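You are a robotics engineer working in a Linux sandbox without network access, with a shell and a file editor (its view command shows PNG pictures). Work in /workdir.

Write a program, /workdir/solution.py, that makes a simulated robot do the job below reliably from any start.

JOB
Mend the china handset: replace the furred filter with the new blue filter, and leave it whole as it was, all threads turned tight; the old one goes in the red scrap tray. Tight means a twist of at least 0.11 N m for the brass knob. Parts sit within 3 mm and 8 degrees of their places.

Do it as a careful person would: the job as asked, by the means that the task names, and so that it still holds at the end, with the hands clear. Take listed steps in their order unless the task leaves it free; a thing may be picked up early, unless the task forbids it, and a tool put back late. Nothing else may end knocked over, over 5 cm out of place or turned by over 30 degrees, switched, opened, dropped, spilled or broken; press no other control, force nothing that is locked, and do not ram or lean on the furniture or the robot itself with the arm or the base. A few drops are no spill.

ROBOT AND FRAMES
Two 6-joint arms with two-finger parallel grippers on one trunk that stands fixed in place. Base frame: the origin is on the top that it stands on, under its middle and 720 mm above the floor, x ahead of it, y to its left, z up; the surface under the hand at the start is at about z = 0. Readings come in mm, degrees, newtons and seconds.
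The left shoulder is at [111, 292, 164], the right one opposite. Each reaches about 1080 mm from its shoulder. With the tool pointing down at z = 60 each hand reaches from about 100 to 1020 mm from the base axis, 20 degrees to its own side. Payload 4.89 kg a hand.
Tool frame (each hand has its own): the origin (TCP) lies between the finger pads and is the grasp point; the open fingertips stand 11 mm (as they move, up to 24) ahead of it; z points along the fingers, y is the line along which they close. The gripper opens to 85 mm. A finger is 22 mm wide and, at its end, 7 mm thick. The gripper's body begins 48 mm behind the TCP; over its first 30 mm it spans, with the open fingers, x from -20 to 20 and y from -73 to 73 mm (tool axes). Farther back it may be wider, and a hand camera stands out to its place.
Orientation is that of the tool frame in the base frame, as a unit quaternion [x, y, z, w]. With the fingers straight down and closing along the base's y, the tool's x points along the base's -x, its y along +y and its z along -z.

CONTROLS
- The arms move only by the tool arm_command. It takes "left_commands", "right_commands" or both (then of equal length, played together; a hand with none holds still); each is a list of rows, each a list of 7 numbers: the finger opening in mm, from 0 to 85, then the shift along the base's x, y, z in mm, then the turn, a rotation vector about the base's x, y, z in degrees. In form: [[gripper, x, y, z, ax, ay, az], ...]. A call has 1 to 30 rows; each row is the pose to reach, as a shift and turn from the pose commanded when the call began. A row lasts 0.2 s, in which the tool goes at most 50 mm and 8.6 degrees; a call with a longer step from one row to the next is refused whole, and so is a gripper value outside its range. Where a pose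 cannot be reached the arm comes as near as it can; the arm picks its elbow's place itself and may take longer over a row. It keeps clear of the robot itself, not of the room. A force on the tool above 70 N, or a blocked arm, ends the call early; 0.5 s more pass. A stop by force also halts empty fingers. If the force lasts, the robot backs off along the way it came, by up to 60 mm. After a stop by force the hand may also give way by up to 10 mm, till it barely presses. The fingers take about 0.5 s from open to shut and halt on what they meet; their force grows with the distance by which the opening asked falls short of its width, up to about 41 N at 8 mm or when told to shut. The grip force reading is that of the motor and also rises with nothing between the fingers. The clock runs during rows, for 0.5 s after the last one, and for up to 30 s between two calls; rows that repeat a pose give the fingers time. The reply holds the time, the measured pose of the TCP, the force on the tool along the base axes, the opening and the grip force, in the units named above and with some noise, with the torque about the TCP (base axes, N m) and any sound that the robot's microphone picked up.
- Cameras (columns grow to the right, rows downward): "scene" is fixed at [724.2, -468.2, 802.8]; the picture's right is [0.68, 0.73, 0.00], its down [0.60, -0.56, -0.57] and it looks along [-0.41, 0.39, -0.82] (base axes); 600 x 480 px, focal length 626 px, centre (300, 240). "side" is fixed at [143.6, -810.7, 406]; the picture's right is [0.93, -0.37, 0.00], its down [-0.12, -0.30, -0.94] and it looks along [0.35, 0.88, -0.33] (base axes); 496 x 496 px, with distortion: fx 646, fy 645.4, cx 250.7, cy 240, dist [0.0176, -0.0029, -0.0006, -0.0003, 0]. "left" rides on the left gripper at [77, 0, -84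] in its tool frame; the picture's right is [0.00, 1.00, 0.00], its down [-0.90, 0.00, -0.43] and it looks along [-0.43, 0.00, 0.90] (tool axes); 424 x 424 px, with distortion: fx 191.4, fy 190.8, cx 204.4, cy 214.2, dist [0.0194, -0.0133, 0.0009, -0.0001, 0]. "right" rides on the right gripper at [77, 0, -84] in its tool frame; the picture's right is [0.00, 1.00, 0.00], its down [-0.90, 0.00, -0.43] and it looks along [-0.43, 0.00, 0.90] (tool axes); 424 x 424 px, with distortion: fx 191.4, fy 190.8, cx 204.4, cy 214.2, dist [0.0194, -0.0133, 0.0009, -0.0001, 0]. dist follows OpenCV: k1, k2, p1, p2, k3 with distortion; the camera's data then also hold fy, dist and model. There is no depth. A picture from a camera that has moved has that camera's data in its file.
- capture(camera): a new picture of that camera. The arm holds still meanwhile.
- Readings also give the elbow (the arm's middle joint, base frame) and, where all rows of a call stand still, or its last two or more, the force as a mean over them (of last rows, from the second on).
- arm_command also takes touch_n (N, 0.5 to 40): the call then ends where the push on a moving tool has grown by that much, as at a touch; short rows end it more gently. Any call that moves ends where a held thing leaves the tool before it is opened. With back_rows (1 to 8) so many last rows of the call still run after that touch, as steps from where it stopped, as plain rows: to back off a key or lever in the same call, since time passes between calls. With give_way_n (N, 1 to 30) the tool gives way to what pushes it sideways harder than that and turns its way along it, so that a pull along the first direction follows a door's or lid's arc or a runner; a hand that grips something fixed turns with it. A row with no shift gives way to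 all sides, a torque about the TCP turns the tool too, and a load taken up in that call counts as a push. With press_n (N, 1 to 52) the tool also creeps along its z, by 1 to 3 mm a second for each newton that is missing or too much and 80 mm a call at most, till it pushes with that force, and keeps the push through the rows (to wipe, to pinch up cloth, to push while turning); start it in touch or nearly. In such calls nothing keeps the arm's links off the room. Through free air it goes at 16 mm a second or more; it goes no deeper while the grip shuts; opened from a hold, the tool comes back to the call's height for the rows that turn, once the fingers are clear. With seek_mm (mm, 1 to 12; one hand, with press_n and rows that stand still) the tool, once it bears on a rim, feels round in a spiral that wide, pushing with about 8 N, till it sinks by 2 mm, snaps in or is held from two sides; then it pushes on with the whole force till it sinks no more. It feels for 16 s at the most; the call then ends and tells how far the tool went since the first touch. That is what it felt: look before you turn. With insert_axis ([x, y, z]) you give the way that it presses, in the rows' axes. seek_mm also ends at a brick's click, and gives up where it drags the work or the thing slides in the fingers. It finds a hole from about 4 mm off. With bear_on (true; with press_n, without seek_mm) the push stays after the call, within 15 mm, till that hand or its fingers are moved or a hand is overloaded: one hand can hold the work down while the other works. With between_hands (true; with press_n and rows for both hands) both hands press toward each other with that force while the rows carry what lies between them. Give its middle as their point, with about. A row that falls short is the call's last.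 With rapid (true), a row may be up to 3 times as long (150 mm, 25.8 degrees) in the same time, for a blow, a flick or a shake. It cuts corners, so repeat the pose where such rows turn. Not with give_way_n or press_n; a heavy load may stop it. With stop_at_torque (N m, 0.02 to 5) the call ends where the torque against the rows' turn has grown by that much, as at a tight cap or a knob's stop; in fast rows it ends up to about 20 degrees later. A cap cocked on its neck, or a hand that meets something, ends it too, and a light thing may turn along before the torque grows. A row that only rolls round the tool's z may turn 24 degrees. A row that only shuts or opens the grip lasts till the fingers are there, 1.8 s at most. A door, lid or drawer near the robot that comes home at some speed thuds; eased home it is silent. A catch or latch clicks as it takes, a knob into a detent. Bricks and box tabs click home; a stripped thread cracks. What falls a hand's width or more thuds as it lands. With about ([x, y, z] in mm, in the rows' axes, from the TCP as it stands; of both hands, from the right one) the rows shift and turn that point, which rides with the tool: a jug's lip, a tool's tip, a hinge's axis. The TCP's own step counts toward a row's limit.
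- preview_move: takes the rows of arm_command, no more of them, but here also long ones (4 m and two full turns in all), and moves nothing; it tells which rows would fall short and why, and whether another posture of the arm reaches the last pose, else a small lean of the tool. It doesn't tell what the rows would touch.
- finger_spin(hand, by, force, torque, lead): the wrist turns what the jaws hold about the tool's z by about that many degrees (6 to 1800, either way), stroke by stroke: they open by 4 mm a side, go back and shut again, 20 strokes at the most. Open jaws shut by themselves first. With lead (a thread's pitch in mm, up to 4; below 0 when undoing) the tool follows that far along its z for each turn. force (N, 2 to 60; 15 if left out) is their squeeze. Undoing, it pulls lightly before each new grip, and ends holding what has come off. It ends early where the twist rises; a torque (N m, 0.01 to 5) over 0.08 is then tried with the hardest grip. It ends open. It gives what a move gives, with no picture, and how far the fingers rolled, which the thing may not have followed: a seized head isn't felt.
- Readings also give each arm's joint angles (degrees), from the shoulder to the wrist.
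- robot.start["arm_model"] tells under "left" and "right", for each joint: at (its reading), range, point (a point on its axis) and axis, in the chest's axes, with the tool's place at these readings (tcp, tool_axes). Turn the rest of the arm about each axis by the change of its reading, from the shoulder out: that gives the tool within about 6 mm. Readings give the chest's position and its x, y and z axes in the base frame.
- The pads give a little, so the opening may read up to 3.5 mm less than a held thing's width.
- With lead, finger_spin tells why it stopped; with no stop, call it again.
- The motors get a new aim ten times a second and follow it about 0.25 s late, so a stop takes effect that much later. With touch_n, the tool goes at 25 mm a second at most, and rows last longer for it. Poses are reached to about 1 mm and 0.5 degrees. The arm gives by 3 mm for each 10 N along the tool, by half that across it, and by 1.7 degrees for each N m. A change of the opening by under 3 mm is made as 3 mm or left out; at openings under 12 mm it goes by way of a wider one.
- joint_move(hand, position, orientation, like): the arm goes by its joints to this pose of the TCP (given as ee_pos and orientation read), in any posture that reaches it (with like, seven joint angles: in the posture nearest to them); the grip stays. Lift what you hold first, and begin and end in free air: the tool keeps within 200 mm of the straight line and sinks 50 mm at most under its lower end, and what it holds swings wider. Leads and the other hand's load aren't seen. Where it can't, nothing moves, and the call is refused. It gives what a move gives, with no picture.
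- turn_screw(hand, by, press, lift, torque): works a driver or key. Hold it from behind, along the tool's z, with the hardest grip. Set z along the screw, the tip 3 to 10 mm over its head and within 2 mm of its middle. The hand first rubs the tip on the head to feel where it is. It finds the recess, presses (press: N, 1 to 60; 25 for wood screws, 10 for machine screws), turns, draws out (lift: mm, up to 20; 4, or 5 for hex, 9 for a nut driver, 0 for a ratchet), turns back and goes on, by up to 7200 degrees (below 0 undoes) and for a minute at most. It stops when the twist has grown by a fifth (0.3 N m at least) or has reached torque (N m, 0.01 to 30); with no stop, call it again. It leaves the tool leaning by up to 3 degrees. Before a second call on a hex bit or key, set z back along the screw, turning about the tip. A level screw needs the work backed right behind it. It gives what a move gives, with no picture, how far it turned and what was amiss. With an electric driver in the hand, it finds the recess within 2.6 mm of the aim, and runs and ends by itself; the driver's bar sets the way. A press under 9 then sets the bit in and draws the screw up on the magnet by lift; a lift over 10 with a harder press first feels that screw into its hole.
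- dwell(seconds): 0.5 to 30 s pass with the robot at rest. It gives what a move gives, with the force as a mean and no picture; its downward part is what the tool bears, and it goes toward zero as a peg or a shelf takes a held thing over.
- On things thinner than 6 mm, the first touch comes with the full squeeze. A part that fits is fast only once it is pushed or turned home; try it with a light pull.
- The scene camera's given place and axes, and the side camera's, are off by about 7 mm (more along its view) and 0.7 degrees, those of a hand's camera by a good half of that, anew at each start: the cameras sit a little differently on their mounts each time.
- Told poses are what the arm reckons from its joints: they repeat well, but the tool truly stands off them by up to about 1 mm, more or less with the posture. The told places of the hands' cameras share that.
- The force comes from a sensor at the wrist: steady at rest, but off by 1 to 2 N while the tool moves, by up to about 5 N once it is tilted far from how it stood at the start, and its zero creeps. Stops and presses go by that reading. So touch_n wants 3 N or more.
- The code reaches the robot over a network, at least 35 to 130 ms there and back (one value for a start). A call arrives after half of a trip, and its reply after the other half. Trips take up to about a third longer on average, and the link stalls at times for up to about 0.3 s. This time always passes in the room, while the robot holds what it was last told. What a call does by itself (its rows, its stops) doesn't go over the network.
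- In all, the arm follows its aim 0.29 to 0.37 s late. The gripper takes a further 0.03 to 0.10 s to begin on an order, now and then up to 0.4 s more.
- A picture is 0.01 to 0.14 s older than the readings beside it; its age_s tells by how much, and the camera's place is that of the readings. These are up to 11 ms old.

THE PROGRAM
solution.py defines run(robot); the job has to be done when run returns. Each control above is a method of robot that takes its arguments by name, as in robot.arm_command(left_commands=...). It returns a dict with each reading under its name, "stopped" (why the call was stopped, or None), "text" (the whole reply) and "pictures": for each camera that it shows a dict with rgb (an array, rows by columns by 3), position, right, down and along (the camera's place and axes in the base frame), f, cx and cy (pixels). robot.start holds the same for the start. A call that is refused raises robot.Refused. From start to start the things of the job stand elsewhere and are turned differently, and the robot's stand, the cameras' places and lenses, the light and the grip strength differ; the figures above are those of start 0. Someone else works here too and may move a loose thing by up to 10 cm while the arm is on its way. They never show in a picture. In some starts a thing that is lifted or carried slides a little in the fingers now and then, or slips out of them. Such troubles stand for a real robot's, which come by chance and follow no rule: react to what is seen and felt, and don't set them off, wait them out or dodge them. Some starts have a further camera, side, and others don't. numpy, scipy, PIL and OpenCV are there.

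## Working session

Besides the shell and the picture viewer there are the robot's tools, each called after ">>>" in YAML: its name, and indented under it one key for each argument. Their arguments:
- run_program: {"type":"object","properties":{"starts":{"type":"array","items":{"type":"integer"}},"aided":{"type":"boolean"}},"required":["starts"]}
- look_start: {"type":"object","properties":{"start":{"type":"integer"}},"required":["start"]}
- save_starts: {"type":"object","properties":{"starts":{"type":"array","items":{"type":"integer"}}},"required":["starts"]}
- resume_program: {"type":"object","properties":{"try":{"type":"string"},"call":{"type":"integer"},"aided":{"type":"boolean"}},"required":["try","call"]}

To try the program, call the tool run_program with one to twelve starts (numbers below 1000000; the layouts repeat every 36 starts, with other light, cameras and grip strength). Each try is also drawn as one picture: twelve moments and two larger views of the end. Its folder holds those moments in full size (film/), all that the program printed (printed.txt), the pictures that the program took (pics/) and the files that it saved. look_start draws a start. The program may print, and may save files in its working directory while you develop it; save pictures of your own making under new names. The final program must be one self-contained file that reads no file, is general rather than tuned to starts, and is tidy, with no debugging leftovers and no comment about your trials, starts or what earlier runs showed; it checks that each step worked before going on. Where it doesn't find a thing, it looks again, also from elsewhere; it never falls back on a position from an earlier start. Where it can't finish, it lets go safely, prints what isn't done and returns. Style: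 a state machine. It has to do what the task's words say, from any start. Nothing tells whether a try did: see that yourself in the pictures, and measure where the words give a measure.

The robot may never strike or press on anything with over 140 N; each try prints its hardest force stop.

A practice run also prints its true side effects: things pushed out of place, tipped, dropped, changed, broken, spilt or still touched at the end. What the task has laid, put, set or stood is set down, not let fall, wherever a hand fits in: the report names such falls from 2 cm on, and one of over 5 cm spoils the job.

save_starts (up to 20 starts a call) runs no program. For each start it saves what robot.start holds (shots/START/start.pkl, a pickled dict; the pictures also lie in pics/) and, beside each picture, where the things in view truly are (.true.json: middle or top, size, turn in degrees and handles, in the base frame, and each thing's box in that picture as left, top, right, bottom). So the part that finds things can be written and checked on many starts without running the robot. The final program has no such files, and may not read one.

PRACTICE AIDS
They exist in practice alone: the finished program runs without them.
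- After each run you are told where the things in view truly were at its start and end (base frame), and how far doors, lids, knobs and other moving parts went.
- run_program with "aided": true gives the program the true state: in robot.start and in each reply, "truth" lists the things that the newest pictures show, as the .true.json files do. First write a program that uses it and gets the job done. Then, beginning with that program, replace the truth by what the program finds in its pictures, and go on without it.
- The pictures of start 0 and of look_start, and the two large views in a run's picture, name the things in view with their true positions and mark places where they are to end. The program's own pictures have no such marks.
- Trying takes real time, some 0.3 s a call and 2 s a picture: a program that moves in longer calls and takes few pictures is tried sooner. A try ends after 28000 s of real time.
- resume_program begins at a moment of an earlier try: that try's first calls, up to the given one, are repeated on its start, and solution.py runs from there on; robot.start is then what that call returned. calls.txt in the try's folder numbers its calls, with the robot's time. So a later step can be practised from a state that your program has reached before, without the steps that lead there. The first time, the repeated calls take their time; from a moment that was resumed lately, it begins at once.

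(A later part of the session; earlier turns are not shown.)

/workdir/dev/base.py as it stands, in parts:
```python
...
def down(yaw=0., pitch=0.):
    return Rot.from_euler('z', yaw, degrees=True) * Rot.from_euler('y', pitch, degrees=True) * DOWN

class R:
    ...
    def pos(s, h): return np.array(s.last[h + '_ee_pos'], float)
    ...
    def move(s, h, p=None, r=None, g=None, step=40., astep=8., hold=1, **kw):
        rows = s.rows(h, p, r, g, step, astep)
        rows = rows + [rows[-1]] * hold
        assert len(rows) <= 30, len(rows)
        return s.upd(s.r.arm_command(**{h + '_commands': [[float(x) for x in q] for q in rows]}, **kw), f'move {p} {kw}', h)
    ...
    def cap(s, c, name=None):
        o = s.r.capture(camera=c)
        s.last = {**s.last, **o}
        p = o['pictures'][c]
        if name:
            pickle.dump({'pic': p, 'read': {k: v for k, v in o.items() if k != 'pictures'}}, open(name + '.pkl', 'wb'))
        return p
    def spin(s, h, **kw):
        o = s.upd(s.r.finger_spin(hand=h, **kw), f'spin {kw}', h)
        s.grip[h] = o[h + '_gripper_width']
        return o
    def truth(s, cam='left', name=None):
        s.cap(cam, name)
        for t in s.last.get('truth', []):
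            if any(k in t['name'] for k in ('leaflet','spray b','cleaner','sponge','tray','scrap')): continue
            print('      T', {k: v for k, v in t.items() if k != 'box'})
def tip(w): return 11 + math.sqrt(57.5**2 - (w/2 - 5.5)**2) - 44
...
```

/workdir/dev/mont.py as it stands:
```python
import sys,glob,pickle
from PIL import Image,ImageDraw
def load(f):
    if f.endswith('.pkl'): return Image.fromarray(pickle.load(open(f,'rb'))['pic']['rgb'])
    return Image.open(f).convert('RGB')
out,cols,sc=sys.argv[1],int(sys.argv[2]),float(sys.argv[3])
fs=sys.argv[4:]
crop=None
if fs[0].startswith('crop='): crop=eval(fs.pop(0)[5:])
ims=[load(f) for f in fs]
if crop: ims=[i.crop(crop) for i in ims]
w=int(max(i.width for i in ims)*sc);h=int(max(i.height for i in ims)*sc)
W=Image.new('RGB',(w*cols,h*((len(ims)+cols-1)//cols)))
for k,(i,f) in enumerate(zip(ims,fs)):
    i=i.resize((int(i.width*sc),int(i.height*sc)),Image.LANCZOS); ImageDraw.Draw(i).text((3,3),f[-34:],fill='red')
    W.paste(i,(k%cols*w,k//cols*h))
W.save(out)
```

View /workdir/pics/m.png

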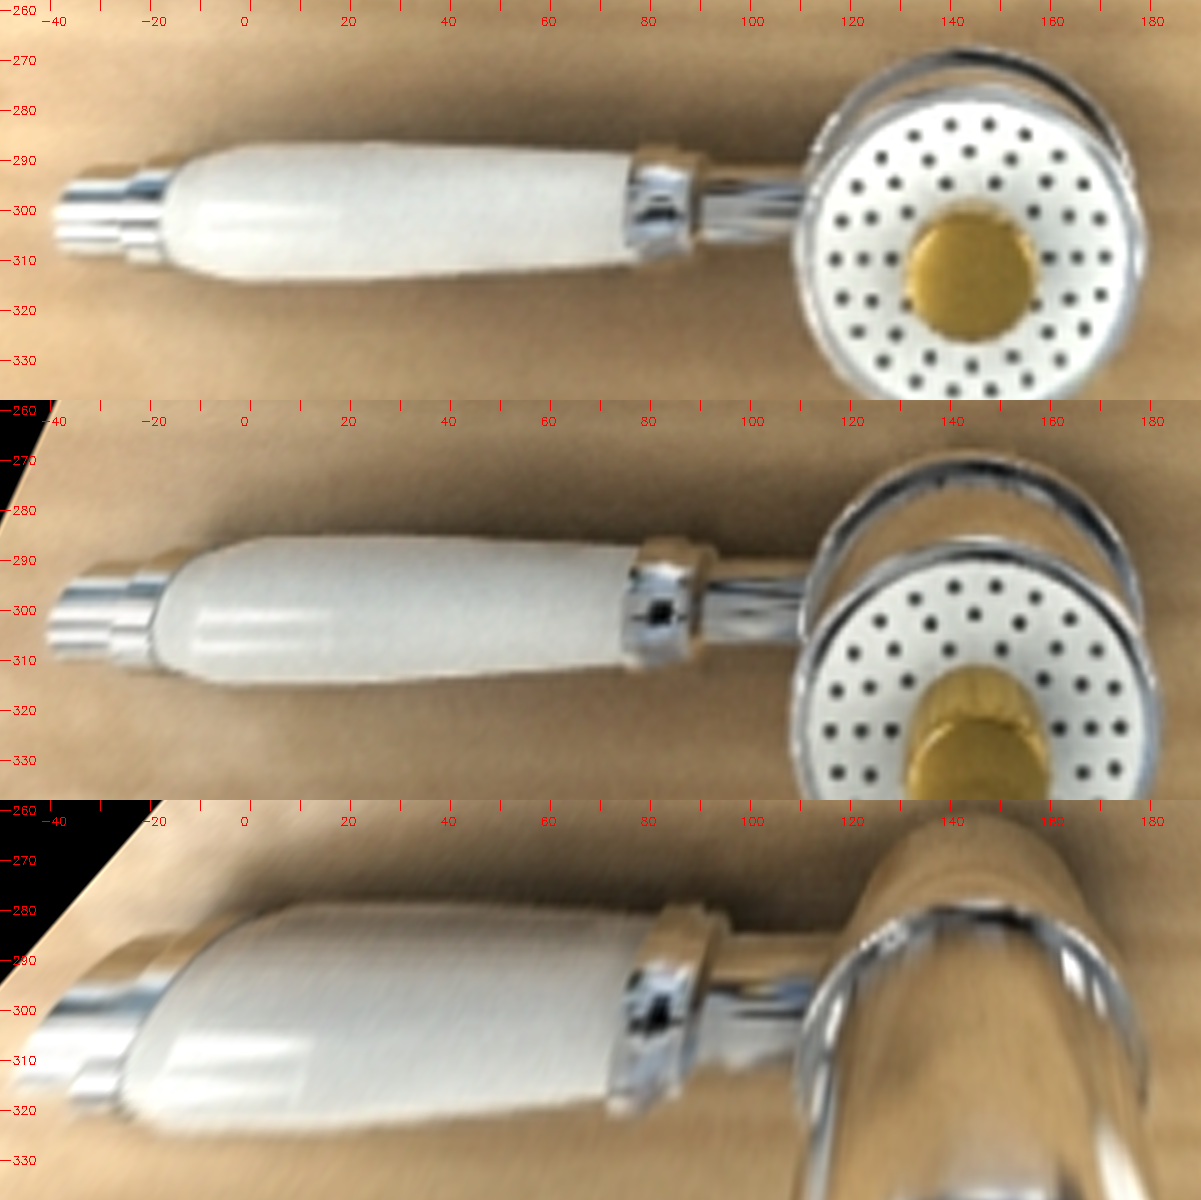

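```bash
cd /workdir; cat >> dev/base.py <<'E'
def lean(yaw, toward, deg):
    """tool down at yaw, wrist leaning by deg toward the heading 'toward'"""
    a = np.radians(toward)
    return Rot.from_rotvec(np.array([-np.sin(a), np.cos(a), 0]) * deg, degrees=True) * down(yaw)
E
cat > dev/e8.py <<'E'
def run(robot):
    r = R(robot)
    r.grip['left']=0
    H=np.array([298.3,143]); a=-85; u=np.array([np.cos(np.radians(a)),np.sin(np.radians(a))])
    rot=lean(a+180,a,25)
    ax=rot.apply([0,0,1])
    P=np.array([*(H+130*u),7])-ax*tip(27)
    rows=r.rows('right',P-ax*80,rot,45)
    o=robot.preview_move(right_commands=[[float(x) for x in q] for q in rows]); print({k:v for k,v in o.items() if k!='truth'})
    r.move('right',P-ax*80,rot,45)
    r.cap('right','r0')
    r.move('right',P,rot,45,step=20)
    r.move('right',g=0,hold=3)
    r.cap('right','r1'); r.cap('side','side'); r.cap('scene','scene')
    for k in range(4):
        o = r.spin('left', by=1080, force=25, lead=1, torque=0.2)
        r.truth(name=f'c{k}')
        print(o['right_contact_force'],o['right_torque'])
        if o['stopped']: break
E
cat dev/base.py dev/e8.py > solution.py; tail -1 runs/008_start0/calls.txt
```

```text
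147 385.1 s capture
```

>>> resume_program:
  try: "runs/008_start0"
  call: 147
  aided: true

```text
start 0: the program ran to its end; ended at 550 s after 14 calls; force stops 0; side effects: hs body is still touched; picture: runs/010_start0/film.png
truly, at the start (base frame, mm): china handset body middle [298.0, 70.0, 33.0], turned -90.0 degrees; blue filter middle [288.0, 397.0, 9.0], turned 180.0 degrees; spray rose middle [298.0, 142.0, 42.0], turned -90.0 degrees; brass knob middle [298.0, 142.0, 64.0], turned -90.0 degrees; scrap top [305.0, -176.0, 4.0], turned -110.0 degrees; glass cleaner spray middle [661.0, 480.0, 374.0], turned -180.0 degrees; bathroom cleaner spray middle [661.0, 350.0, 374.0], turned -180.0 degrees; tile sponge middle [650.0, 110.0, 277.0]; bathroom cleaner trigger middle [693.0, 350.0, 437.0], turned to -0.0 degrees (shut 0.0, open 22.0); cleaning sponge middle [650.0, 230.0, 277.0]; handset leaflet middle [622.0, -180.0, 133.0], turned -90.0 degrees; white spares tray middle [303.0, 352.0, 8.0], turned -95.0 degrees
truly, at the end (base frame, mm): china handset body middle [304.0, 72.0, 33.0], turned -85.0 degrees; blue filter middle [283.0, 341.0, 9.0], turned -176.0 degrees; spray rose middle [298.0, 143.0, 42.0], turned -81.0 degrees; brass knob middle [298.0, 143.0, 64.0], turned -122.0 degrees; furred filter middle [220.0, 160.0, 5.0], turned -84.0 degrees; scrap top [305.0, -176.0, 4.0], turned -110.0 degrees; red scrap tray middle [305.0, -176.0, 8.0], turned -110.0 degrees; white spares tray middle [302.0, 358.0, 8.0], turned -94.0 degrees; handset leaflet middle [622.0, -180.0, 133.0], turned -90.0 degrees; tile sponge middle [650.0, 110.0, 277.0]; cleaning sponge middle [650.0, 230.0, 277.0]
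truly, parts that move: bathroom cleaner trigger turns from 0 (shut) to 22 (open) degrees: -0 at the start, -0 to -0 on the way, -0 at the end
'name': 'brass knob', 'centre': [298.0, 143.0, 67.0], 'size': [20.0, 20.0, 14.0], 'yaw': -97.0, 'tilt': 0, 'foot_top_z': [60.0, 75.0]}
      T {'name': 'furred filter', 'centre': [220.0, 160.0, 5.0], 'size': [44.0, 44.0, 9.0], 'yaw': -84.0, 'tilt': 0, 'foot_top_z': [0.0, 9.0]}
[1.2, 1.0, 1.3] [-0.22, 0.1, 0.13]
spin {'by': 1080, 'force': 25, 'lead': 1, 'torque': 0.2} t 516.7 stopped None []
    left [298.6, 142.7, 82.3] [1.0, 0.001, -0.005, -0.002] [0.4, 0.1, 0.9] [-0.03, 0.05, 0.01] 30.4 0.2 [27.8, -6.7, 0.0, 138.4, 131.0, 90.0, -152.1]
    >> ['fingers rolled: 900.0', 'strokes: 6']
      T {'name': 'china handset body', 'centre': [304.0, 72.0, 33.0], 'size': [208.0, 65.0, 66.0], 'yaw': -85.0, 'tilt': 0, 'foot_top_z': [0.0, 66.0]}
      T {'name': 'blue filter', 'centre': [283.0, 341.0, 9.0], 'size': [44.0, 44.0, 9.0], 'yaw': -176.0, 'tilt': 0, 'foot_top_z': [4.0, 13.0]}
      T {'name': 'spray rose', 'centre': [298.0, 143.0, 42.0], 'size': [58.0, 58.0, 31.0], 'yaw': -81.0, 'tilt': 0, 'foot_top_z': [26.0, 57.0]}
      T {'name': 'brass knob', 'centre': [298.0, 143.0, 65.0], 'size': [20.0, 20.0, 14.0], 'yaw': 78.0, 'tilt': 0, 'foot_top_z': [58.0, 72.0]}
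      T {'name': 'furred filter', 'centre': [220.0, 160.0, 5.0], 'size': [44.0, 44.0, 9.0], 'yaw': -84.0, 'tilt': 0, 'foot_top_z': [0.0, 9.0]}
[0.9, 0.6, 0.7] [-0.16, 0.07, 0.1]
spin {'by': 1080, 'force': 25, 'lead': 1, 'torque': 0.2} t 549.7 stopped the twist at the wrist rose to the torque asked for []
    left [298.3, 143.1, 81.6] [0.076, 0.997, -0.001, -0.003] [0.3, 0.2, 0.0] [-0.04, 0.03, 0.0] 30.0 0.1 [27.6, -6.9, 0.0, 138.7, 131.5, 89.8, 18.9]
    >> ['fingers rolled: 181.0', 'strokes: 4', 'stopped: the twist at the wrist rose to the torque asked for']
      T {'name': 'china handset body', 'centre': [304.0, 72.0, 33.0], 'size': [208.0, 65.0, 66.0], 'yaw': -85.0, 'tilt': 0, 'foot_top_z': [0.0, 67.0]}
      T {'name': 'blue filter', 'centre': [283.0, 341.0, 9.0], 'size': [44.0, 44.0, 9.0], 'yaw': -176.0, 'tilt': 0, 'foot_top_z': [4.0, 13.0]}
      T {'name': 'spray rose', 'centre': [298.0, 143.0, 42.0], 'size': [58.0, 58.0, 31.0], 'yaw': -81.0, 'tilt': 0, 'foot_top_z': [26.0, 57.0]}
      T {'name': 'brass knob', 'centre': [298.0, 143.0, 64.0], 'size': [20.0, 20.0, 14.0], 'yaw': -122.0, 'tilt': 0, 'foot_top_z': [57.0, 72.0]}
      T {'name': 'furred filter', 'centre': [220.0, 160.0, 5.0], 'size': [44.0, 44.0, 9.0], 'yaw': -84.0, 'tilt': 0, 'foot_top_z': [0.0, 9.0]}
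[1.3, 0.1, 0.3] [-0.08, 0.09, 0.11]
```

```bash
cd /workdir; grep -v '  T ' runs/010_start0/printed.txt | sed 's/np.float64//g' | cut -c1-900 | head -30; python3 dev/mont.py pics/m.png 4 1 runs/010_start0/{r0,r1,side,scene}.pkl; tail -2 runs/010_start0/calls.txt
```

```text
{'stopped': None, 'text': 'every row is in reach', 'every row is in reach': '', 'pictures': {}}
move [313.45875977 -30.26541702 101.20231899] {} t 388.9 stopped None []
    right [313.4, -30.2, 101.2] [0.719, -0.66, -0.16, -0.147] [2.4, 0.1, 0.0] [-0.07, 0.29, 0.13] 45.2 0.1 [27.5, -0.1, 0.0, 137.0, 147.1, 66.9, -65.4]
    >> ["right joints allow a turn about the tool's z of: [240.0, -110.0]"]
move [310.51207109   3.41538872  28.69769603] {} t 390.6 stopped None []
    right [310.3, 3.2, 28.6] [0.718, -0.661, -0.16, -0.147] [1.2, -0.1, 0.6] [-0.08, 0.14, 0.08] 45.2 0.0 [32.1, 15.1, 0.0, 137.3, 164.6, 67.8, -60.3]
    >> ["right joints allow a turn about the tool's z of: [230.0, -110.0]"]
move None {} t 392.8 stopped None []
    right [310.3, 3.0, 28.8] [0.719, -0.659, -0.16, -0.148] [1.6, -0.1, 0.8] [-0.11, 0.23, 0.14] 27.0 40.5 [32.1, 15.1, 0.0, 137.4, 164.7, 67.8, -60.5]
    >> ["right joints allow a turn about the tool's z of: [230.0, -110.0]"]
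spin {'by': 1080, 'force': 25, 'lead': 1, 'torque': 0.2} t 455.8 stopped None []
    left [298.4, 143.2, 85.5] [1.0, 0.0, -0.004, 0.007] [-0.3, -0.4, 1.0] [0.05, -0.05, 0.01] 30.8 0.1 [27.1, -7.7, 0.0, 138.8, 131.0, 89.1, -152.9]
    >> ['fingers rolled: 1080.0', 'strokes: 7']
[1.2, 1.0, 1.3] [-0.22, 0.1, 0.13]
spin {'by': 1080, 'force': 25, 'lead': 1, 'torque': 0.2} t 516.7 stopped None []
    left [298.6, 142.7, 82.3] [1.0, 0.001, -0.005, -0.002] [0.4, 0.1, 0.9] [-0.03, 0.05, 0.01] 30.4 0.2 [27.8, -6.7, 0.0, 138.4, 131.0, 90.0, -152.1]
    >> ['fingers rolled: 900.0', 'strokes: 6']
[0.9, 0.6, 0.7] [-0.16, 0.07, 0.1]
spin {'by': 1080, 'force': 25, 'lead': 1, 'torque': 0.2} t 549.7 stopped the twist at the wrist rose to the torque asked for []
    left [298.3, 143.1, 81.6] [0.076, 0.997, -0.001, -0.003] [0.3, 0.2, 0.0] [-0.04, 0.03, 0.0] 30.0 0.1 [27.6, -6.9, 0.0, 138.7, 131.5, 89.8, 18.9]
    >> ['fingers rolled: 181.0', 'strokes: 4', 'stopped: the twist at the wrist rose to the torque asked for']
[1.3, 0.1, 0.3] [-0.08, 0.09, 0.11]
160 549.7 s finger_spin
161 549.8 s capture
```

View /workdir/pics/m.png

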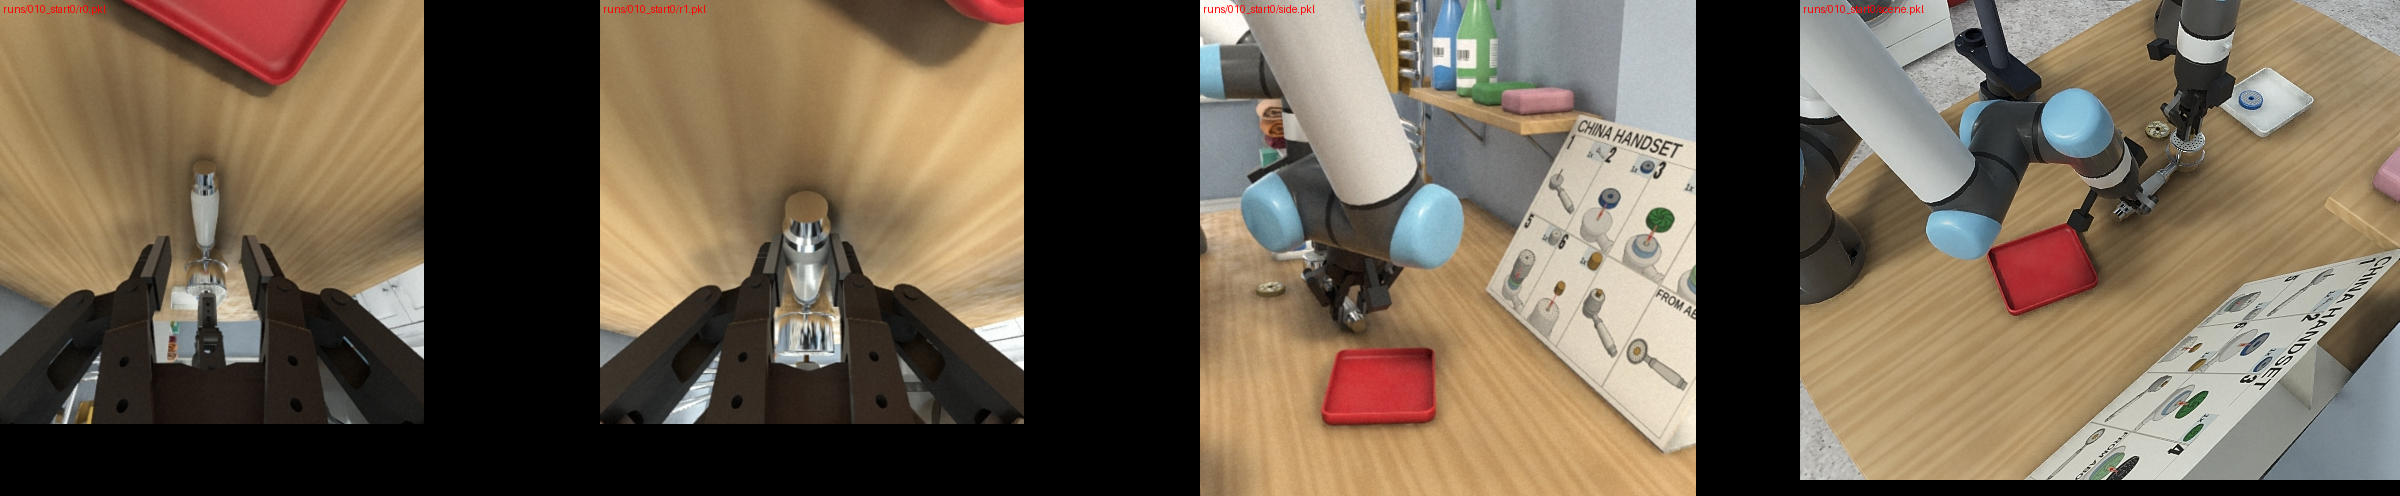

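```bash
cd /workdir; cat > dev/e9.py <<'E'
def run(robot):
    r = R(robot)
    r.grip['left']=30
    def ky():
        o=robot.capture(camera='left')
        return [(t['yaw'],t['centre']) for t in o['truth'] if t['name']=='brass knob']
    def turn(a,g=0):
        n=max(1,math.ceil(abs(a)/3))
        rows=[[g,0,0,0,0,0,-a*k/n] for k in range(1,n+1)]
        o=robot.arm_command(left_commands=rows+[rows[-1]]*3)
        print(a,'j7',o['left_joint angles'][6],'tz',o['left_torque'],o['left_contact_force'],'R',o['right_contact_force'],o['right_torque'],o['left_gripper_width'],o['stopped'],[l for l in o['text'].split('\n') if not l.startswith(('left', 'right', 'time', 'chest'))])
    turn(0,30); turn(0); print(ky())
    for k in range(8): turn(-4)
    print(ky())
    for k in range(6): turn(-15)
    print(ky())
    for k in range(28):
        turn(8)
        if k%4==3: print(ky())
E
cat dev/base.py dev/e9.py > solution.py
```

```text
(no output)
```

>>> resume_program:
  try: "runs/010_start0"
  call: 161
  aided: true

```text
start 0: the program ran to its end; ended at 635 s after 54 calls; force stops 0; side effects: hs body is still touched; hs rose is still touched; hs knob is still touched; picture: runs/011_start0/film.png
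truly, at the start (base frame, mm): china handset body middle [298.0, 70.0, 33.0], turned -90.0 degrees; blue filter middle [288.0, 397.0, 9.0], turned 180.0 degrees; spray rose middle [298.0, 142.0, 42.0], turned -90.0 degrees; brass knob middle [298.0, 142.0, 64.0], turned -90.0 degrees; scrap top [305.0, -176.0, 4.0], turned -110.0 degrees; glass cleaner spray middle [661.0, 480.0, 374.0], turned -180.0 degrees; bathroom cleaner spray middle [661.0, 350.0, 374.0], turned -180.0 degrees; tile sponge middle [650.0, 110.0, 277.0]; bathroom cleaner trigger middle [693.0, 350.0, 437.0], turned to -0.0 degrees (shut 0.0, open 22.0); cleaning sponge middle [650.0, 230.0, 277.0]; handset leaflet middle [622.0, -180.0, 133.0], turned -90.0 degrees; white spares tray middle [303.0, 352.0, 8.0], turned -95.0 degrees
truly, at the end (base frame, mm): china handset body middle [304.0, 72.0, 33.0], turned -85.0 degrees; blue filter middle [283.0, 341.0, 9.0], turned -176.0 degrees; spray rose middle [299.0, 143.0, 42.0], turned -77.0 degrees; brass knob middle [299.0, 143.0, 65.0], turned -138.0 degrees; furred filter middle [220.0, 160.0, 5.0], turned -84.0 degrees; scrap top [305.0, -176.0, 4.0], turned -110.0 degrees; red scrap tray middle [305.0, -176.0, 8.0], turned -110.0 degrees; white spares tray middle [302.0, 358.0, 8.0], turned -94.0 degrees; handset leaflet middle [622.0, -180.0, 133.0], turned -90.0 degrees; tile sponge middle [650.0, 110.0, 277.0]; cleaning sponge middle [650.0, 230.0, 277.0]
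truly, parts that move: bathroom cleaner trigger turns from 0 (shut) to 22 (open) degrees: -0 at the start, -0 to -0 on the way, -0 at the end
2, 0.6] R [1.2, -0.2, 0.6] [-0.11, 0.01, 0.12] 19.8 None []
8 j7 84.5 tz [0.03, 0.08, -0.02] [0.3, 0.0, 1.3] R [1.0, -0.3, 0.5] [-0.09, 0.02, 0.08] 19.8 None []
8 j7 76.6 tz [-0.03, 0.09, -0.01] [1.1, 0.1, 0.1] R [0.8, -0.9, 1.2] [-0.05, 0.03, 0.1] 19.8 None []
[(-63.0, [298.0, 143.0, 64.0])]
8 j7 68.7 tz [-0.01, 0.03, -0.02] [0.5, 0.2, -0.1] R [0.8, -0.1, 0.9] [-0.11, -0.02, 0.09] 19.8 None []
8 j7 60.6 tz [-0.06, 0.22, -0.02] [2.0, 0.3, 0.7] R [0.7, -0.4, 0.9] [-0.08, -0.03, 0.12] 19.8 None []
8 j7 53.0 tz [0.04, -0.01, 0.02] [0.8, -0.9, 1.7] R [0.4, 0.7, 0.3] [-0.11, -0.01, 0.13] 19.8 None []
8 j7 44.8 tz [0.05, 0.06, 0.0] [0.5, -0.7, 0.6] R [0.1, 1.7, 0.8] [-0.17, 0.08, 0.2] 19.4 None []
[(-56.0, [299.0, 143.0, 65.0])]
8 j7 36.7 tz [-0.01, -0.04, 0.03] [-0.1, 0.2, 0.8] R [0.1, 1.2, 0.9] [-0.15, 0.08, 0.17] 19.4 None []
8 j7 28.7 tz [-0.07, -0.08, -0.01] [-0.5, 0.7, 0.3] R [0.6, 1.0, 0.4] [-0.1, 0.13, 0.15] 19.4 None []
8 j7 20.9 tz [0.02, 0.16, 0.0] [1.1, 0.0, 0.2] R [0.5, 1.4, 0.5] [-0.11, 0.08, 0.11] 19.4 None []
8 j7 12.8 tz [-0.12, 0.12, 0.04] [0.3, 0.8, 1.8] R [0.9, 1.2, 0.1] [-0.16, 0.0, 0.07] 19.4 None []
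[(-88.0, [299.0, 143.0, 65.0])]
8 j7 4.9 tz [-0.17, -0.05, 0.09] [0.8, 1.1, 0.1] R [0.5, 0.2, 0.3] [-0.26, 0.11, 0.19] 19.4 None []
8 j7 -2.8 tz [-0.17, 0.28, 0.05] [1.7, 3.3, 1.4] R [-0.1, -0.6, 0.2] [-0.21, -0.2, 0.13] 19.4 None []
8 j7 -10.8 tz [-0.05, -0.03, 0.13] [0.8, 1.2, 0.2] R [-0.1, -0.2, 0.3] [-0.25, 0.02, 0.22] 19.4 None []
8 j7 -18.9 tz [-0.04, -0.06, 0.12] [1.5, 1.1, 0.3] R [0.0, -1.3, 0.6] [-0.17, 0.13, 0.24] 19.8 None []
[(-116.0, [299.0, 143.0, 65.0])]
8 j7 -26.6 tz [-0.04, -0.02, 0.27] [2.6, 2.8, 1.2] R [-0.3, -0.9, 0.0] [-0.29, 0.0, 0.19] 19.8 None []
8 j7 -34.4 tz [0.02, -0.02, 0.25] [2.9, 2.6, 0.1] R [-1.0, -2.1, 0.9] [-0.15, -0.01, 0.12] 19.8 None []
8 j7 -42.3 tz [-0.05, 0.17, 0.29] [3.2, 2.9, 1.1] R [-1.2, -2.1, 0.7] [-0.06, -0.22, -0.04] 19.8 None []
8 j7 -50.7 tz [0.06, -0.2, 0.26] [2.2, 1.7, 0.5] R [-1.0, -1.4, 0.8] [-0.16, 0.13, 0.14] 19.8 None []
[(-137.0, [298.0, 143.0, 65.0])]
8 j7 -58.6 tz [-0.14, 0.09, 0.25] [2.0, 0.0, 0.8] R [-1.0, 1.6, 0.2] [-0.09, -0.16, 0.05] 20.1 None []
8 j7 -66.4 tz [0.02, -0.13, 0.17] [2.6, 0.6, 0.4] R [-0.6, 1.2, 0.1] [-0.11, 0.08, 0.23] 20.1 None []
8 j7 -74.9 tz [-0.18, 0.04, 0.13] [3.2, -0.7, 0.2] R [-0.7, 1.6, 0.4] [-0.09, -0.06, 0.23] 19.8 None []
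8 j7 -82.4 tz [-0.01, 0.04, 0.09] [1.5, -0.6, -0.1] R [-0.6, 1.2, 1.8] [-0.04, 0.0, 0.12] 19.8 None []
[(-138.0, [299.0, 143.0, 65.0])]
```

```bash
cd /workdir; cat $(ls -d runs/* | tail -1)/printed.txt | cut -c1-200
```

```text
0 j7 18.9 tz [0.04, 0.07, 0.0] [0.6, -0.4, 0.4] R [1.3, 0.1, 0.4] [-0.09, 0.11, 0.11] 30.0 None []
0 j7 18.9 tz [0.08, 0.05, -0.11] [0.5, 0.2, 0.5] R [1.3, -0.3, 1.3] [-0.05, 0.09, 0.17] 19.8 None []
[(-122.0, [298.0, 143.0, 64.0])]
-4 j7 22.3 tz [-0.01, 0.08, -0.36] [0.8, -0.3, 0.9] R [2.4, -0.9, 0.9] [0.04, -0.01, 0.32] 19.8 None []
-4 j7 26.4 tz [-0.06, -0.04, -0.31] [-0.3, 0.1, 0.5] R [2.7, 0.4, 0.2] [-0.01, 0.1, 0.19] 19.8 None []
-4 j7 30.4 tz [0.04, 0.25, -0.11] [0.5, 0.4, 2.3] R [1.6, -0.7, 0.7] [-0.09, -0.03, 0.34] 19.8 None []
-4 j7 34.7 tz [-0.08, 0.09, -0.03] [0.3, 0.5, 1.6] R [1.1, 0.2, 0.3] [-0.06, 0.09, 0.28] 19.8 None []
-4 j7 38.6 tz [-0.05, -0.06, -0.14] [0.8, -0.2, 0.1] R [1.5, 0.5, 0.2] [-0.06, 0.22, 0.24] 19.8 None []
-4 j7 42.7 tz [-0.09, 0.25, -0.07] [1.4, 0.8, 0.5] R [0.5, -0.6, 0.2] [0.04, -0.05, 0.21] 19.8 None []
-4 j7 46.7 tz [-0.22, 0.04, -0.01] [0.0, 1.3, 1.9] R [1.3, 0.5, 0.6] [-0.08, 0.1, 0.23] 19.8 None []
-4 j7 51.0 tz [0.16, -0.09, -0.12] [1.1, -1.2, 0.6] R [0.8, -0.1, 0.9] [-0.11, 0.16, 0.29] 19.8 None []
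[(-101.0, [297.0, 143.0, 64.0])]
-15 j7 65.7 tz [-0.1, 0.07, 0.0] [0.8, 0.7, -0.1] R [0.3, -0.5, 0.5] [-0.05, 0.03, 0.21] 19.8 None []
-15 j7 80.6 tz [0.15, 0.18, -0.02] [-0.2, -0.4, 0.1] R [0.5, 0.5, 0.5] [-0.14, 0.01, 0.21] 19.8 None []
-15 j7 95.7 tz [-0.05, 0.13, -0.02] [1.0, 0.5, 0.6] R [0.7, -0.6, 0.8] [-0.13, 0.03, 0.17] 19.8 None []
-15 j7 110.7 tz [-0.06, 0.19, -0.02] [0.8, 0.3, 0.1] R [1.0, -0.8, 0.9] [-0.11, 0.01, 0.17] 19.8 None []
-15 j7 125.7 tz [-0.09, 0.14, -0.02] [1.1, 0.7, 0.6] R [1.1, -0.3, 0.4] [-0.11, 0.08, 0.22] 19.8 None []
-15 j7 140.6 tz [-0.12, 0.06, 0.01] [0.6, 1.0, 0.1] R [0.9, 0.0, 0.2] [-0.08, 0.1, 0.14] 19.8 None []
[(0.0, [298.0, 143.0, 65.0])]
8 j7 132.7 tz [-0.03, 0.16, -0.02] [0.6, 0.7, 1.9] R [1.1, -0.8, 0.3] [-0.04, 0.03, 0.14] 19.8 None []
8 j7 124.5 tz [0.01, 0.29, -0.01] [0.6, 0.4, 0.8] R [0.6, -0.6, 0.4] [-0.1, -0.07, 0.14] 19.8 None []
8 j7 117.0 tz [-0.11, 0.18, 0.01] [0.5, 0.7, 0.4] R [0.1, -1.1, 0.8] [-0.07, -0.06, 0.1] 19.8 None []
8 j7 108.8 tz [-0.09, 0.12, 0.0] [1.2, 0.8, 1.1] R [1.2, -0.3, 0.5] [-0.12, 0.03, 0.07] 19.8 None []
[(-32.0, [298.0, 143.0, 65.0])]
8 j7 100.6 tz [-0.04, 0.04, -0.01] [0.5, 0.4, 0.3] R [0.6, -0.6, 0.2] [-0.03, -0.03, 0.05] 19.8 None []
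8 j7 92.8 tz [0.04, 0.07, -0.03] [0.6, -0.2, 0.6] R [1.2, -0.2, 0.6] [-0.11, 0.01, 0.12] 19.8 None []
8 j7 84.5 tz [0.03, 0.08, -0.02] [0.3, 0.0, 1.3] R [1.0, -0.3, 0.5] [-0.09, 0.02, 0.08] 19.8 None []
8 j7 76.6 tz [-0.03, 0.09, -0.01] [1.1, 0.1, 0.1] R [0.8, -0.9, 1.2] [-0.05, 0.03, 0.1] 19.8 None []
[(-63.0, [298.0, 143.0, 64.0])]
8 j7 68.7 tz [-0.01, 0.03, -0.02] [0.5, 0.2, -0.1] R [0.8, -0.1, 0.9] [-0.11, -0.02, 0.09] 19.8 None []
8 j7 60.6 tz [-0.06, 0.22, -0.02] [2.0, 0.3, 0.7] R [0.7, -0.4, 0.9] [-0.08, -0.03, 0.12] 19.8 None []
8 j7 53.0 tz [0.04, -0.01, 0.02] [0.8, -0.9, 1.7] R [0.4, 0.7, 0.3] [-0.11, -0.01, 0.13] 19.8 None []
8 j7 44.8 tz [0.05, 0.06, 0.0] [0.5, -0.7, 0.6] R [0.1, 1.7, 0.8] [-0.17, 0.08, 0.2] 19.4 None []
[(-56.0, [299.0, 143.0, 65.0])]
8 j7 36.7 tz [-0.01, -0.04, 0.03] [-0.1, 0.2, 0.8] R [0.1, 1.2, 0.9] [-0.15, 0.08, 0.17] 19.4 None []
8 j7 28.7 tz [-0.07, -0.08, -0.01] [-0.5, 0.7, 0.3] R [0.6, 1.0, 0.4] [-0.1, 0.13, 0.15] 19.4 None []
8 j7 20.9 tz [0.02, 0.16, 0.0] [1.1, 0.0, 0.2] R [0.5, 1.4, 0.5] [-0.11, 0.08, 0.11] 19.4 None []
8 j7 12.8 tz [-0.12, 0.12, 0.04] [0.3, 0.8, 1.8] R [0.9, 1.2, 0.1] [-0.16, 0.0, 0.07] 19.4 None []
[(-88.0, [299.0, 143.0, 65.0])]
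8 j7 4.9 tz [-0.17, -0.05, 0.09] [0.8, 1.1, 0.1] R [0.5, 0.2, 0.3] [-0.26, 0.11, 0.19] 19.4 None []
8 j7 -2.8 tz [-0.17, 0.28, 0.05] [1.7, 3.3, 1.4] R [-0.1, -0.6, 0.2] [-0.21, -0.2, 0.13] 19.4 None []
8 j7 -10.8 tz [-0.05, -0.03, 0.13] [0.8, 1.2, 0.2] R [-0.1, -0.2, 0.3] [-0.25, 0.02, 0.22] 19.4 None []
8 j7 -18.9 tz [-0.04, -0.06, 0.12] [1.5, 1.1, 0.3] R [0.0, -1.3, 0.6] [-0.17, 0.13, 0.24] 19.8 None []
[(-116.0, [299.0, 143.0, 65.0])]
8 j7 -26.6 tz [-0.04, -0.02, 0.27] [2.6, 2.8, 1.2] R [-0.3, -0.9, 0.0] [-0.29, 0.0, 0.19] 19.8 None []
8 j7 -34.4 tz [0.02, -0.02, 0.25] [2.9, 2.6, 0.1] R [-1.0, -2.1, 0.9] [-0.15, -0.01, 0.12] 19.8 None []
8 j7 -42.3 tz [-0.05, 0.17, 0.29] [3.2, 2.9, 1.1] R [-1.2, -2.1, 0.7] [-0.06, -0.22, -0.04] 19.8 None []
8 j7 -50.7 tz [0.06, -0.2, 0.26] [2.2, 1.7, 0.5] R [-1.0, -1.4, 0.8] [-0.16, 0.13, 0.14] 19.8 None []
[(-137.0, [298.0, 143.0, 65.0])]
8 j7 -58.6 tz [-0.14, 0.09, 0.25] [2.0, 0.0, 0.8] R [-1.0, 1.6, 0.2] [-0.09, -0.16, 0.05] 20.1 None []
8 j7 -66.4 tz [0.02, -0.13, 0.17] [2.6, 0.6, 0.4] R [-0.6, 1.2, 0.1] [-0.11, 0.08, 0.23] 20.1 None []
8 j7 -74.9 tz [-0.18, 0.04, 0.13] [3.2, -0.7, 0.2] R [-0.7, 1.6, 0.4] [-0.09, -0.06, 0.23] 19.8 None []
8 j7 -82.4 tz [-0.01, 0.04, 0.09] [1.5, -0.6, -0.1] R [-0.6, 1.2, 1.8] [-0.04, 0.0, 0.12] 19.8 None []
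[(-138.0, [299.0, 143.0, 65.0])]
```

```bash
cd /workdir; cat > dev/e10.py <<'E'
def prev(r,h,poses,g=45):
    rows=[]
    for p,rot in poses:
        rows.append([g,*map(float,np.array(p)-r.pos(h)),*map(float,(rot*r.rot(h).inv()).as_rotvec(degrees=True))])
    return r.r.preview_move(**{h+'_commands':rows})
def run(robot):
    r = R(robot)
    H=np.array([198,-58.])
    r.move('left',[330,150,300],down())
    r.move('right',[330,-300,300],down())
    a=-90; u=np.array([0,-1.])
    for back in (15,20,25):
      for out in (0,10,15,20,25):
        rot=Rot.from_rotvec([0,out,0],degrees=True)*lean(90,-90,back)
        ax=rot.apply([0,0,1]); P=np.array([*(H+130*u),13.5])-ax*(tip(27)-6)
        o=prev(r,'right',[(P-ax*80,rot),(P,rot)])
        print(back,out,o['text'].replace('\n',' | ')[:250])
    for P in ([192,-369],[225,-360],[209,-444],[240,-450]):
      d=np.array(P)-[60,-420]; hd=np.degrees(np.arctan2(d[1],d[0]))
      for l in (10,15,20,25,30,35):
        rot=lean(hd,hd,l); ax=rot.apply([0,0,1])
        Q=np.array([*P,12])-ax*17
        o=prev(r,'right',[(Q+[60,0,80],rot),(Q+[0,0,30],rot),(Q,rot)])
        print(P,round(np.hypot(*d)),l,o['text'].replace('\n',' | ')[:250])
    print({k:v for k,v in o.items() if k!='truth'})
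    r.move('left',[*H,150],down())
    rng=np.random.default_rng(0)
    for k in range(4):
        T=np.array([*H,110])+rng.normal(size=3)*15
        for j in range(4):
            rows=r.rows('left',T,down())
            o=robot.arm_command(left_commands=[[float(x) for x in q] for q in rows+[rows[-1]]])
            r.last={**r.last,**o}
            print(j,np.round(r.pos('left')-T,1),np.round((r.rot('left')*down().inv()).as_rotvec(degrees=True),2))
E
cat dev/base.py dev/e10.py > solution.py
```

```text
(no output)
```

>>> run_program:
  starts: [4]

```text
start 4: the program ran to its end; ended at 28 s after 58 calls; force stops 0; side effects: none; picture: runs/012_start4/film.png
truly, at the start (base frame, mm): china handset body middle [198.0, -130.0, 33.0], turned -90.0 degrees; blue filter middle [146.0, 157.0, 5.0], turned 165.0 degrees; spray rose middle [198.0, -58.0, 42.0], turned -90.0 degrees; brass knob middle [198.0, -58.0, 64.0], turned -90.0 degrees; scrap top [248.0, -433.0, 4.0], turned -97.0 degrees; tile sponge middle [550.0, -90.0, 277.0]; cleaning sponge middle [550.0, 30.0, 277.0]; bathroom cleaner spray middle [561.0, 150.0, 374.0], turned -180.0 degrees; handset leaflet middle [485.0, -403.0, 133.0], turned -88.0 degrees; glass cleaner spray middle [561.0, 280.0, 374.0], turned -180.0 degrees; red scrap tray middle [248.0, -433.0, 8.0], turned -97.0 degrees; white spares tray middle [255.0, 135.0, 8.0], turned -90.0 degrees
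truly, at the end (base frame, mm): china handset body middle [198.0, -130.0, 33.0], turned -90.0 degrees; blue filter middle [146.0, 157.0, 5.0], turned 165.0 degrees; spray rose middle [198.0, -58.0, 42.0], turned -90.0 degrees; brass knob middle [198.0, -58.0, 64.0], turned -90.0 degrees; scrap top [248.0, -433.0, 4.0], turned -97.0 degrees; white spares tray middle [255.0, 135.0, 8.0], turned -90.0 degrees; handset leaflet middle [485.0, -403.0, 133.0], turned -88.0 degrees; tile sponge middle [550.0, -90.0, 277.0]; red scrap tray middle [248.0, -433.0, 8.0], turned -97.0 degrees; cleaning sponge middle [550.0, 30.0, 277.0]
 fall short: row 3 (row 3: the arm would meet the robot's body; short by 19.0 mm and 0.0 degrees; no clear posture reaches the last pose from here; it does with the tool turned by [-13.0, 6.0, 2.0] degrees about the base axes)
[225, -360] 176 15 every row is in reach
[225, -360] 176 20 every row is in reach
[225, -360] 176 25 every row is in reach
[225, -360] 176 30 every row is in reach
[225, -360] 176 35 every row is in reach
[209, -444] 151 10 right hand would fall short: row 2, 3 (row 2: the arm would meet the robot's body; short by 22.0 mm and 0.0 degrees; no clear posture reaches the last pose from here; it does with the tool turned by [-9.0, 12.0, 2.0] degrees about the base axes)
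[209, -444] 151 15 right hand would fall short: row 2, 3 (row 2: the arm would meet the robot's body; short by 6.0 mm and 0.0 degrees; no clear posture reaches the last pose from here; it does with the tool turned by [-8.0, 12.0, 3.0] degrees about the base axes)
[209, -444] 151 20 every row is in reach
[209, -444] 151 25 every row is in reach
[209, -444] 151 30 every row is in reach
[209, -444] 151 35 every row is in reach
[240, -450] 182 10 right hand would fall short: row 3 (row 3: the arm would meet the robot's body; short by 13.0 mm and 0.0 degrees; no clear posture reaches the last pose from here; it does with the tool turned by [-9.0, 12.0, 2.0] degrees about the base axes)
[240, -450] 182 15 every row is in reach
[240, -450] 182 20 every row is in reach
[240, -450] 182 25 every row is in reach
[240, -450] 182 30 every row is in reach
[240, -450] 182 35 every row is in reach
{'stopped': None, 'text': 'every row is in reach', 'every row is in reach': '', 'pictures': {}}
move [np.float64(198.0), np.float64(-58.0), 150] {} t 9.6 stopped None []
    left [197.7, -57.8, 150.5] [0.0, 1.0, 0.0, 0.0] [0.5, 0.1, 0.3] [-0.01, 0.08, -0.01] 85.3 0.0 [58.3, 5.2, 0.0, 114.6, 119.8, 90.0, 58.3]
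    >> ["left joints allow a turn about the tool's z of: [230.0, -110.0]", 'head pan, tilt: [-18.3, 66.4]']
0 [0.2 0.4 0.2] [0. 0. 0.]
1 [-0.1 -0.6  0.1] [0. 0. 0.]
2 [ 0.4 -0.  -0.6] [-0.11  0.    0.  ]
3 [0.2 0.1 0.2] [0. 0. 0.]
0 [-0.4 -0.3  0.4] [0. 0. 0.]
1 [ 0.5  0.4 -0.5] [0. 0. 0.]
2 [-0.6 -0.3  0.2] [0. 0. 0.]
3 [0.3 0.3 0.2] [0. 0. 0.]
0 [ 0.   0.1 -0.5] [-0.11  0.    0.  ]
1 [-0.1 -0.1  0.5] [0. 0. 0.]
2 [-0.1 -0.3 -0.8] [0. 0. 0.]
3 [-0.2 -0.1  0.5] [0. 0. 0.]
0 [ 0.3  0.3 -0.4] [0. 0. 0.]
1 [ 0.4  0.3 -0.3] [0. 0. 0.]
2 [-0.1 -0.7  0.7] [0. 0. 0.]
3 [-0.5  0.2 -0.1] [0. 0. 0.]
```

```bash
cd /workdir; cat $(ls -d runs/* | tail -1)/printed.txt | cut -c1-420 | head -62
```

```text
move [330, 150, 300] {} t 2.1 stopped None []
    left [330.0, 150.2, 299.6] [0.0, 1.0, -0.001, 0.0] [0.6, -0.6, -0.1] [0.1, 0.05, -0.01] 85.3 0.1 [24.4, -18.4, 0.0, 112.1, 93.8, 89.9, 24.4]
    >> ["left joints allow a turn about the tool's z of: [200.0, -150.0]", 'head pan, tilt: [-18.3, 66.4]']
move [330, -300, 300] {} t 4.3 stopped None []
    right [329.8, -300.5, 299.9] [0.0, 1.0, -0.001, 0.0] [0.2, -0.3, 0.5] [0.03, 0.03, -0.02] 85.3 0.2 [-3.1, -32.5, 0.0, 119.7, 87.1, 90.1, -3.1]
    >> ["right joints allow a turn about the tool's z of: [170.0, -170.0]", 'head pan, tilt: [-18.3, 66.4]']
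15 0 right hand would fall short: row 1, 2 (row 1: the arm would meet the robot's body; short by 4.0 mm and 1.0 degrees; no clear posture reaches the last pose from here; it does with the tool turned by [0.0, -14.0, -4.0] degrees about the base axes)
15 10 every row is in reach
15 15 every row is in reach
15 20 every row is in reach
15 25 every row is in reach
20 0 right hand would fall short: row 1, 2 (row 1: the arm would meet the robot's body; short by 50.0 mm and 19.0 degrees; another posture of the arm reaches the last pose)
20 10 right hand would fall short: row 1, 2 (row 1: the arm would meet the robot's body; short by 15.0 mm and 6.0 degrees; no clear posture reaches the last pose from here; it does with the tool turned by [-1.0, -14.0, -5.0] degrees about the base axes)
20 15 every row is in reach
20 20 every row is in reach
20 25 every row is in reach
25 0 right hand would fall short: row 1, 2 (row 1: the arm would meet the robot's body; short by 70.0 mm and 26.0 degrees; another posture of the arm reaches the last pose)
25 10 right hand would fall short: row 1, 2 (row 1: the arm would meet the robot's body; short by 48.0 mm and 18.0 degrees; no clear posture reaches the last pose from here; it does with the tool turned by [-11.0, -10.0, -3.0] degrees about the base axes)
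25 15 right hand would fall short: row 1, 2 (row 1: the arm would meet the robot's body; short by 32.0 mm and 12.0 degrees; no clear posture reaches the last pose from here; it does with the tool turned by [-2.0, -14.0, -6.0] degrees about the base axes)
25 20 every row is in reach
25 25 every row is in reach
[192, -369] 142 10 right hand would fall short: row 2, 3 (row 2: the arm would meet the robot's body; short by 35.0 mm and 0.0 degrees; no clear posture reaches the last pose from here; it does with the tool turned by [-5.0, 14.0, 0.0] degrees about the base axes)
[192, -369] 142 15 right hand would fall short: row 2, 3 (row 2: the arm would meet the robot's body; short by 17.0 mm and 0.0 degrees; no clear posture reaches the last pose from here; it does with the tool turned by [-13.0, 6.0, 3.0] degrees about the base axes)
[192, -369] 142 20 right hand would fall short: row 3 (row 3: the arm would meet the robot's body; short by 30.0 mm and 0.0 degrees; no clear posture reaches the last pose from here; it does with the tool turned by [-13.0, 6.0, 4.0] degrees about the base axes)
[192, -369] 142 25 every row is in reach
[192, -369] 142 30 every row is in reach
[192, -369] 142 35 every row is in reach
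[225, -360] 176 10 right hand would fall short: row 3 (row 3: the arm would meet the robot's body; short by 19.0 mm and 0.0 degrees; no clear posture reaches the last pose from here; it does with the tool turned by [-13.0, 6.0, 2.0] degrees about the base axes)
[225, -360] 176 15 every row is in reach
[225, -360] 176 20 every row is in reach
[225, -360] 176 25 every row is in reach
[225, -360] 176 30 every row is in reach
[225, -360] 176 35 every row is in reach
[209, -444] 151 10 right hand would fall short: row 2, 3 (row 2: the arm would meet the robot's body; short by 22.0 mm and 0.0 degrees; no clear posture reaches the last pose from here; it does with the tool turned by [-9.0, 12.0, 2.0] degrees about the base axes)
[209, -444] 151 15 right hand would fall short: row 2, 3 (row 2: the arm would meet the robot's body; short by 6.0 mm and 0.0 degrees; no clear posture reaches the last pose from here; it does with the tool turned by [-8.0, 12.0, 3.0] degrees about the base axes)
[209, -444] 151 20 every row is in reach
[209, -444] 151 25 every row is in reach
[209, -444] 151 30 every row is in reach
[209, -444] 151 35 every row is in reach
[240, -450] 182 10 right hand would fall short: row 3 (row 3: the arm would meet the robot's body; short by 13.0 mm and 0.0 degrees; no clear posture reaches the last pose from here; it does with the tool turned by [-9.0, 12.0, 2.0] degrees about the base axes)
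[240, -450] 182 15 every row is in reach
[240, -450] 182 20 every row is in reach
[240, -450] 182 25 every row is in reach
[240, -450] 182 30 every row is in reach
[240, -450] 182 35 every row is in reach
{'stopped': None, 'text': 'every row is in reach', 'every row is in reach': '', 'pictures': {}}
move [np.float64(198.0), np.float64(-58.0), 150] {} t 9.6 stopped None []
    left [197.7, -57.8, 150.5] [0.0, 1.0, 0.0, 0.0] [0.5, 0.1, 0.3] [-0.01, 0.08, -0.01] 85.3 0.0 [58.3, 5.2, 0.0, 114.6, 119.8, 90.0, 58.3]
    >> ["left joints allow a turn about the tool's z of: [230.0, -110.0]", 'head pan, tilt: [-18.3, 66.4]']
0 [0.2 0.4 0.2] [0. 0. 0.]
1 [-0.1 -0.6  0.1] [0. 0. 0.]
2 [ 0.4 -0.  -0.6] [-0.11  0.    0.  ]
3 [0.2 0.1 0.2] [0. 0. 0.]
0 [-0.4 -0.3  0.4] [0. 0. 0.]
1 [ 0.5  0.4 -0.5] [0. 0. 0.]
2 [-0.6 -0.3  0.2] [0. 0. 0.]
3 [0.3 0.3 0.2] [0. 0. 0.]
0 [ 0.   0.1 -0.5] [-0.11  0.    0.  ]
1 [-0.1 -0.1  0.5] [0. 0. 0.]
2 [-0.1 -0.3 -0.8] [0. 0. 0.]
3 [-0.2 -0.1  0.5] [0. 0. 0.]
0 [ 0.3  0.3 -0.4] [0. 0. 0.]
```

```bash
cd /workdir; python3 - <<'E'
import json,glob,numpy as np
for s in range(36):
    T={}
    for f in glob.glob(f'shots/{s}/pics/*.true.json'):
        for t in json.load(open(f))['things']: T[t['name']]=t
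    f=np.array(T['blue filter']['centre'][:2]); d=np.hypot(*(f-[60,420]))
    w=T.get('white spares tray')
    if not w: print(s,'d',round(d),end=' | '); continue
    a=np.radians(w['yaw']); R=np.array([[np.cos(a),np.sin(a)],[-np.sin(a),np.cos(a)]])
    best=-99
    for y in range(-90,90,5):
        b=np.radians(y); u=np.array([-np.sin(b),np.cos(b)]); v=np.array([np.cos(b),np.sin(b)])
        P=np.array([f+u*i+v*j for i in(-32,-25,25,32) for j in(-11,0,11)])
        q=np.abs((P-w['centre'][:2])@R.T)-[68.5,58.5]
        sd=np.hypot(*np.maximum(q,0).T)+np.minimum(q.max(1),0)
        c=max(sd.min(),-sd.max())-1.5
        best=max(best,c)
    print(s,'d',round(d),'rel',np.round(R@(f-w['centre'][:2])),'clear',round(best,1),end=' | ')
E
```

```text
0 d 229 rel [-44. -19.] clear 6.1 | 1 d 305 rel [-36. -16.] clear 9.0 | 2 d 262 | 3 d 234 rel [ -33. -114.] clear 41.8 | 4 d 277 rel [ -22. -109.] clear 38.0 | 5 d 314 rel [  9. -32.] clear 13.6 | 6 d 330 rel [33.  7.] clear 18.2 | 7 d 265 | 8 d 264 rel [  7. -24.] clear 20.6 | 9 d 326 rel [-43.   7.] clear 11.5 | 10 d 296 rel [17. -2.] clear 22.6 | 11 d 309 rel [ 44. -21.] clear 4.0 | 12 d 278 rel [  7. -32.] clear 13.3 | 13 d 272 | 14 d 282 rel [-43. -32.] clear -6.1 | 15 d 338 rel [ 9. -0.] clear 26.5 | 16 d 271 | 17 d 295 | 18 d 320 rel [20. -7.] clear 18.6 | 19 d 291 rel [103. -91.] clear 42.0 | 20 d 229 | 21 d 303 rel [-41.  10.] clear 14.3 | 22 d 236 rel [-87. -97.] clear 38.5 | 23 d 286 rel [  45. -108.] clear 36.8 | 24 d 313 rel [-13. -34.] clear 11.8 | 25 d 257 | 26 d 267 rel [-37.  -6.] clear 17.9 | 27 d 292 rel [-34.   7.] clear 17.8 | 28 d 279 | 29 d 304 | 30 d 264 rel [  4. -31.] clear 14.1 | 31 d 303 rel [-9.  8.] clear 25.4 | 32 d 285 | 33 d 326 rel [41.  6.] clear 14.7 | 34 d 295 rel [-42.  -2.] clear 13.2 | 35 d 359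 rel [28. 12.] clear 12.5 | 
```

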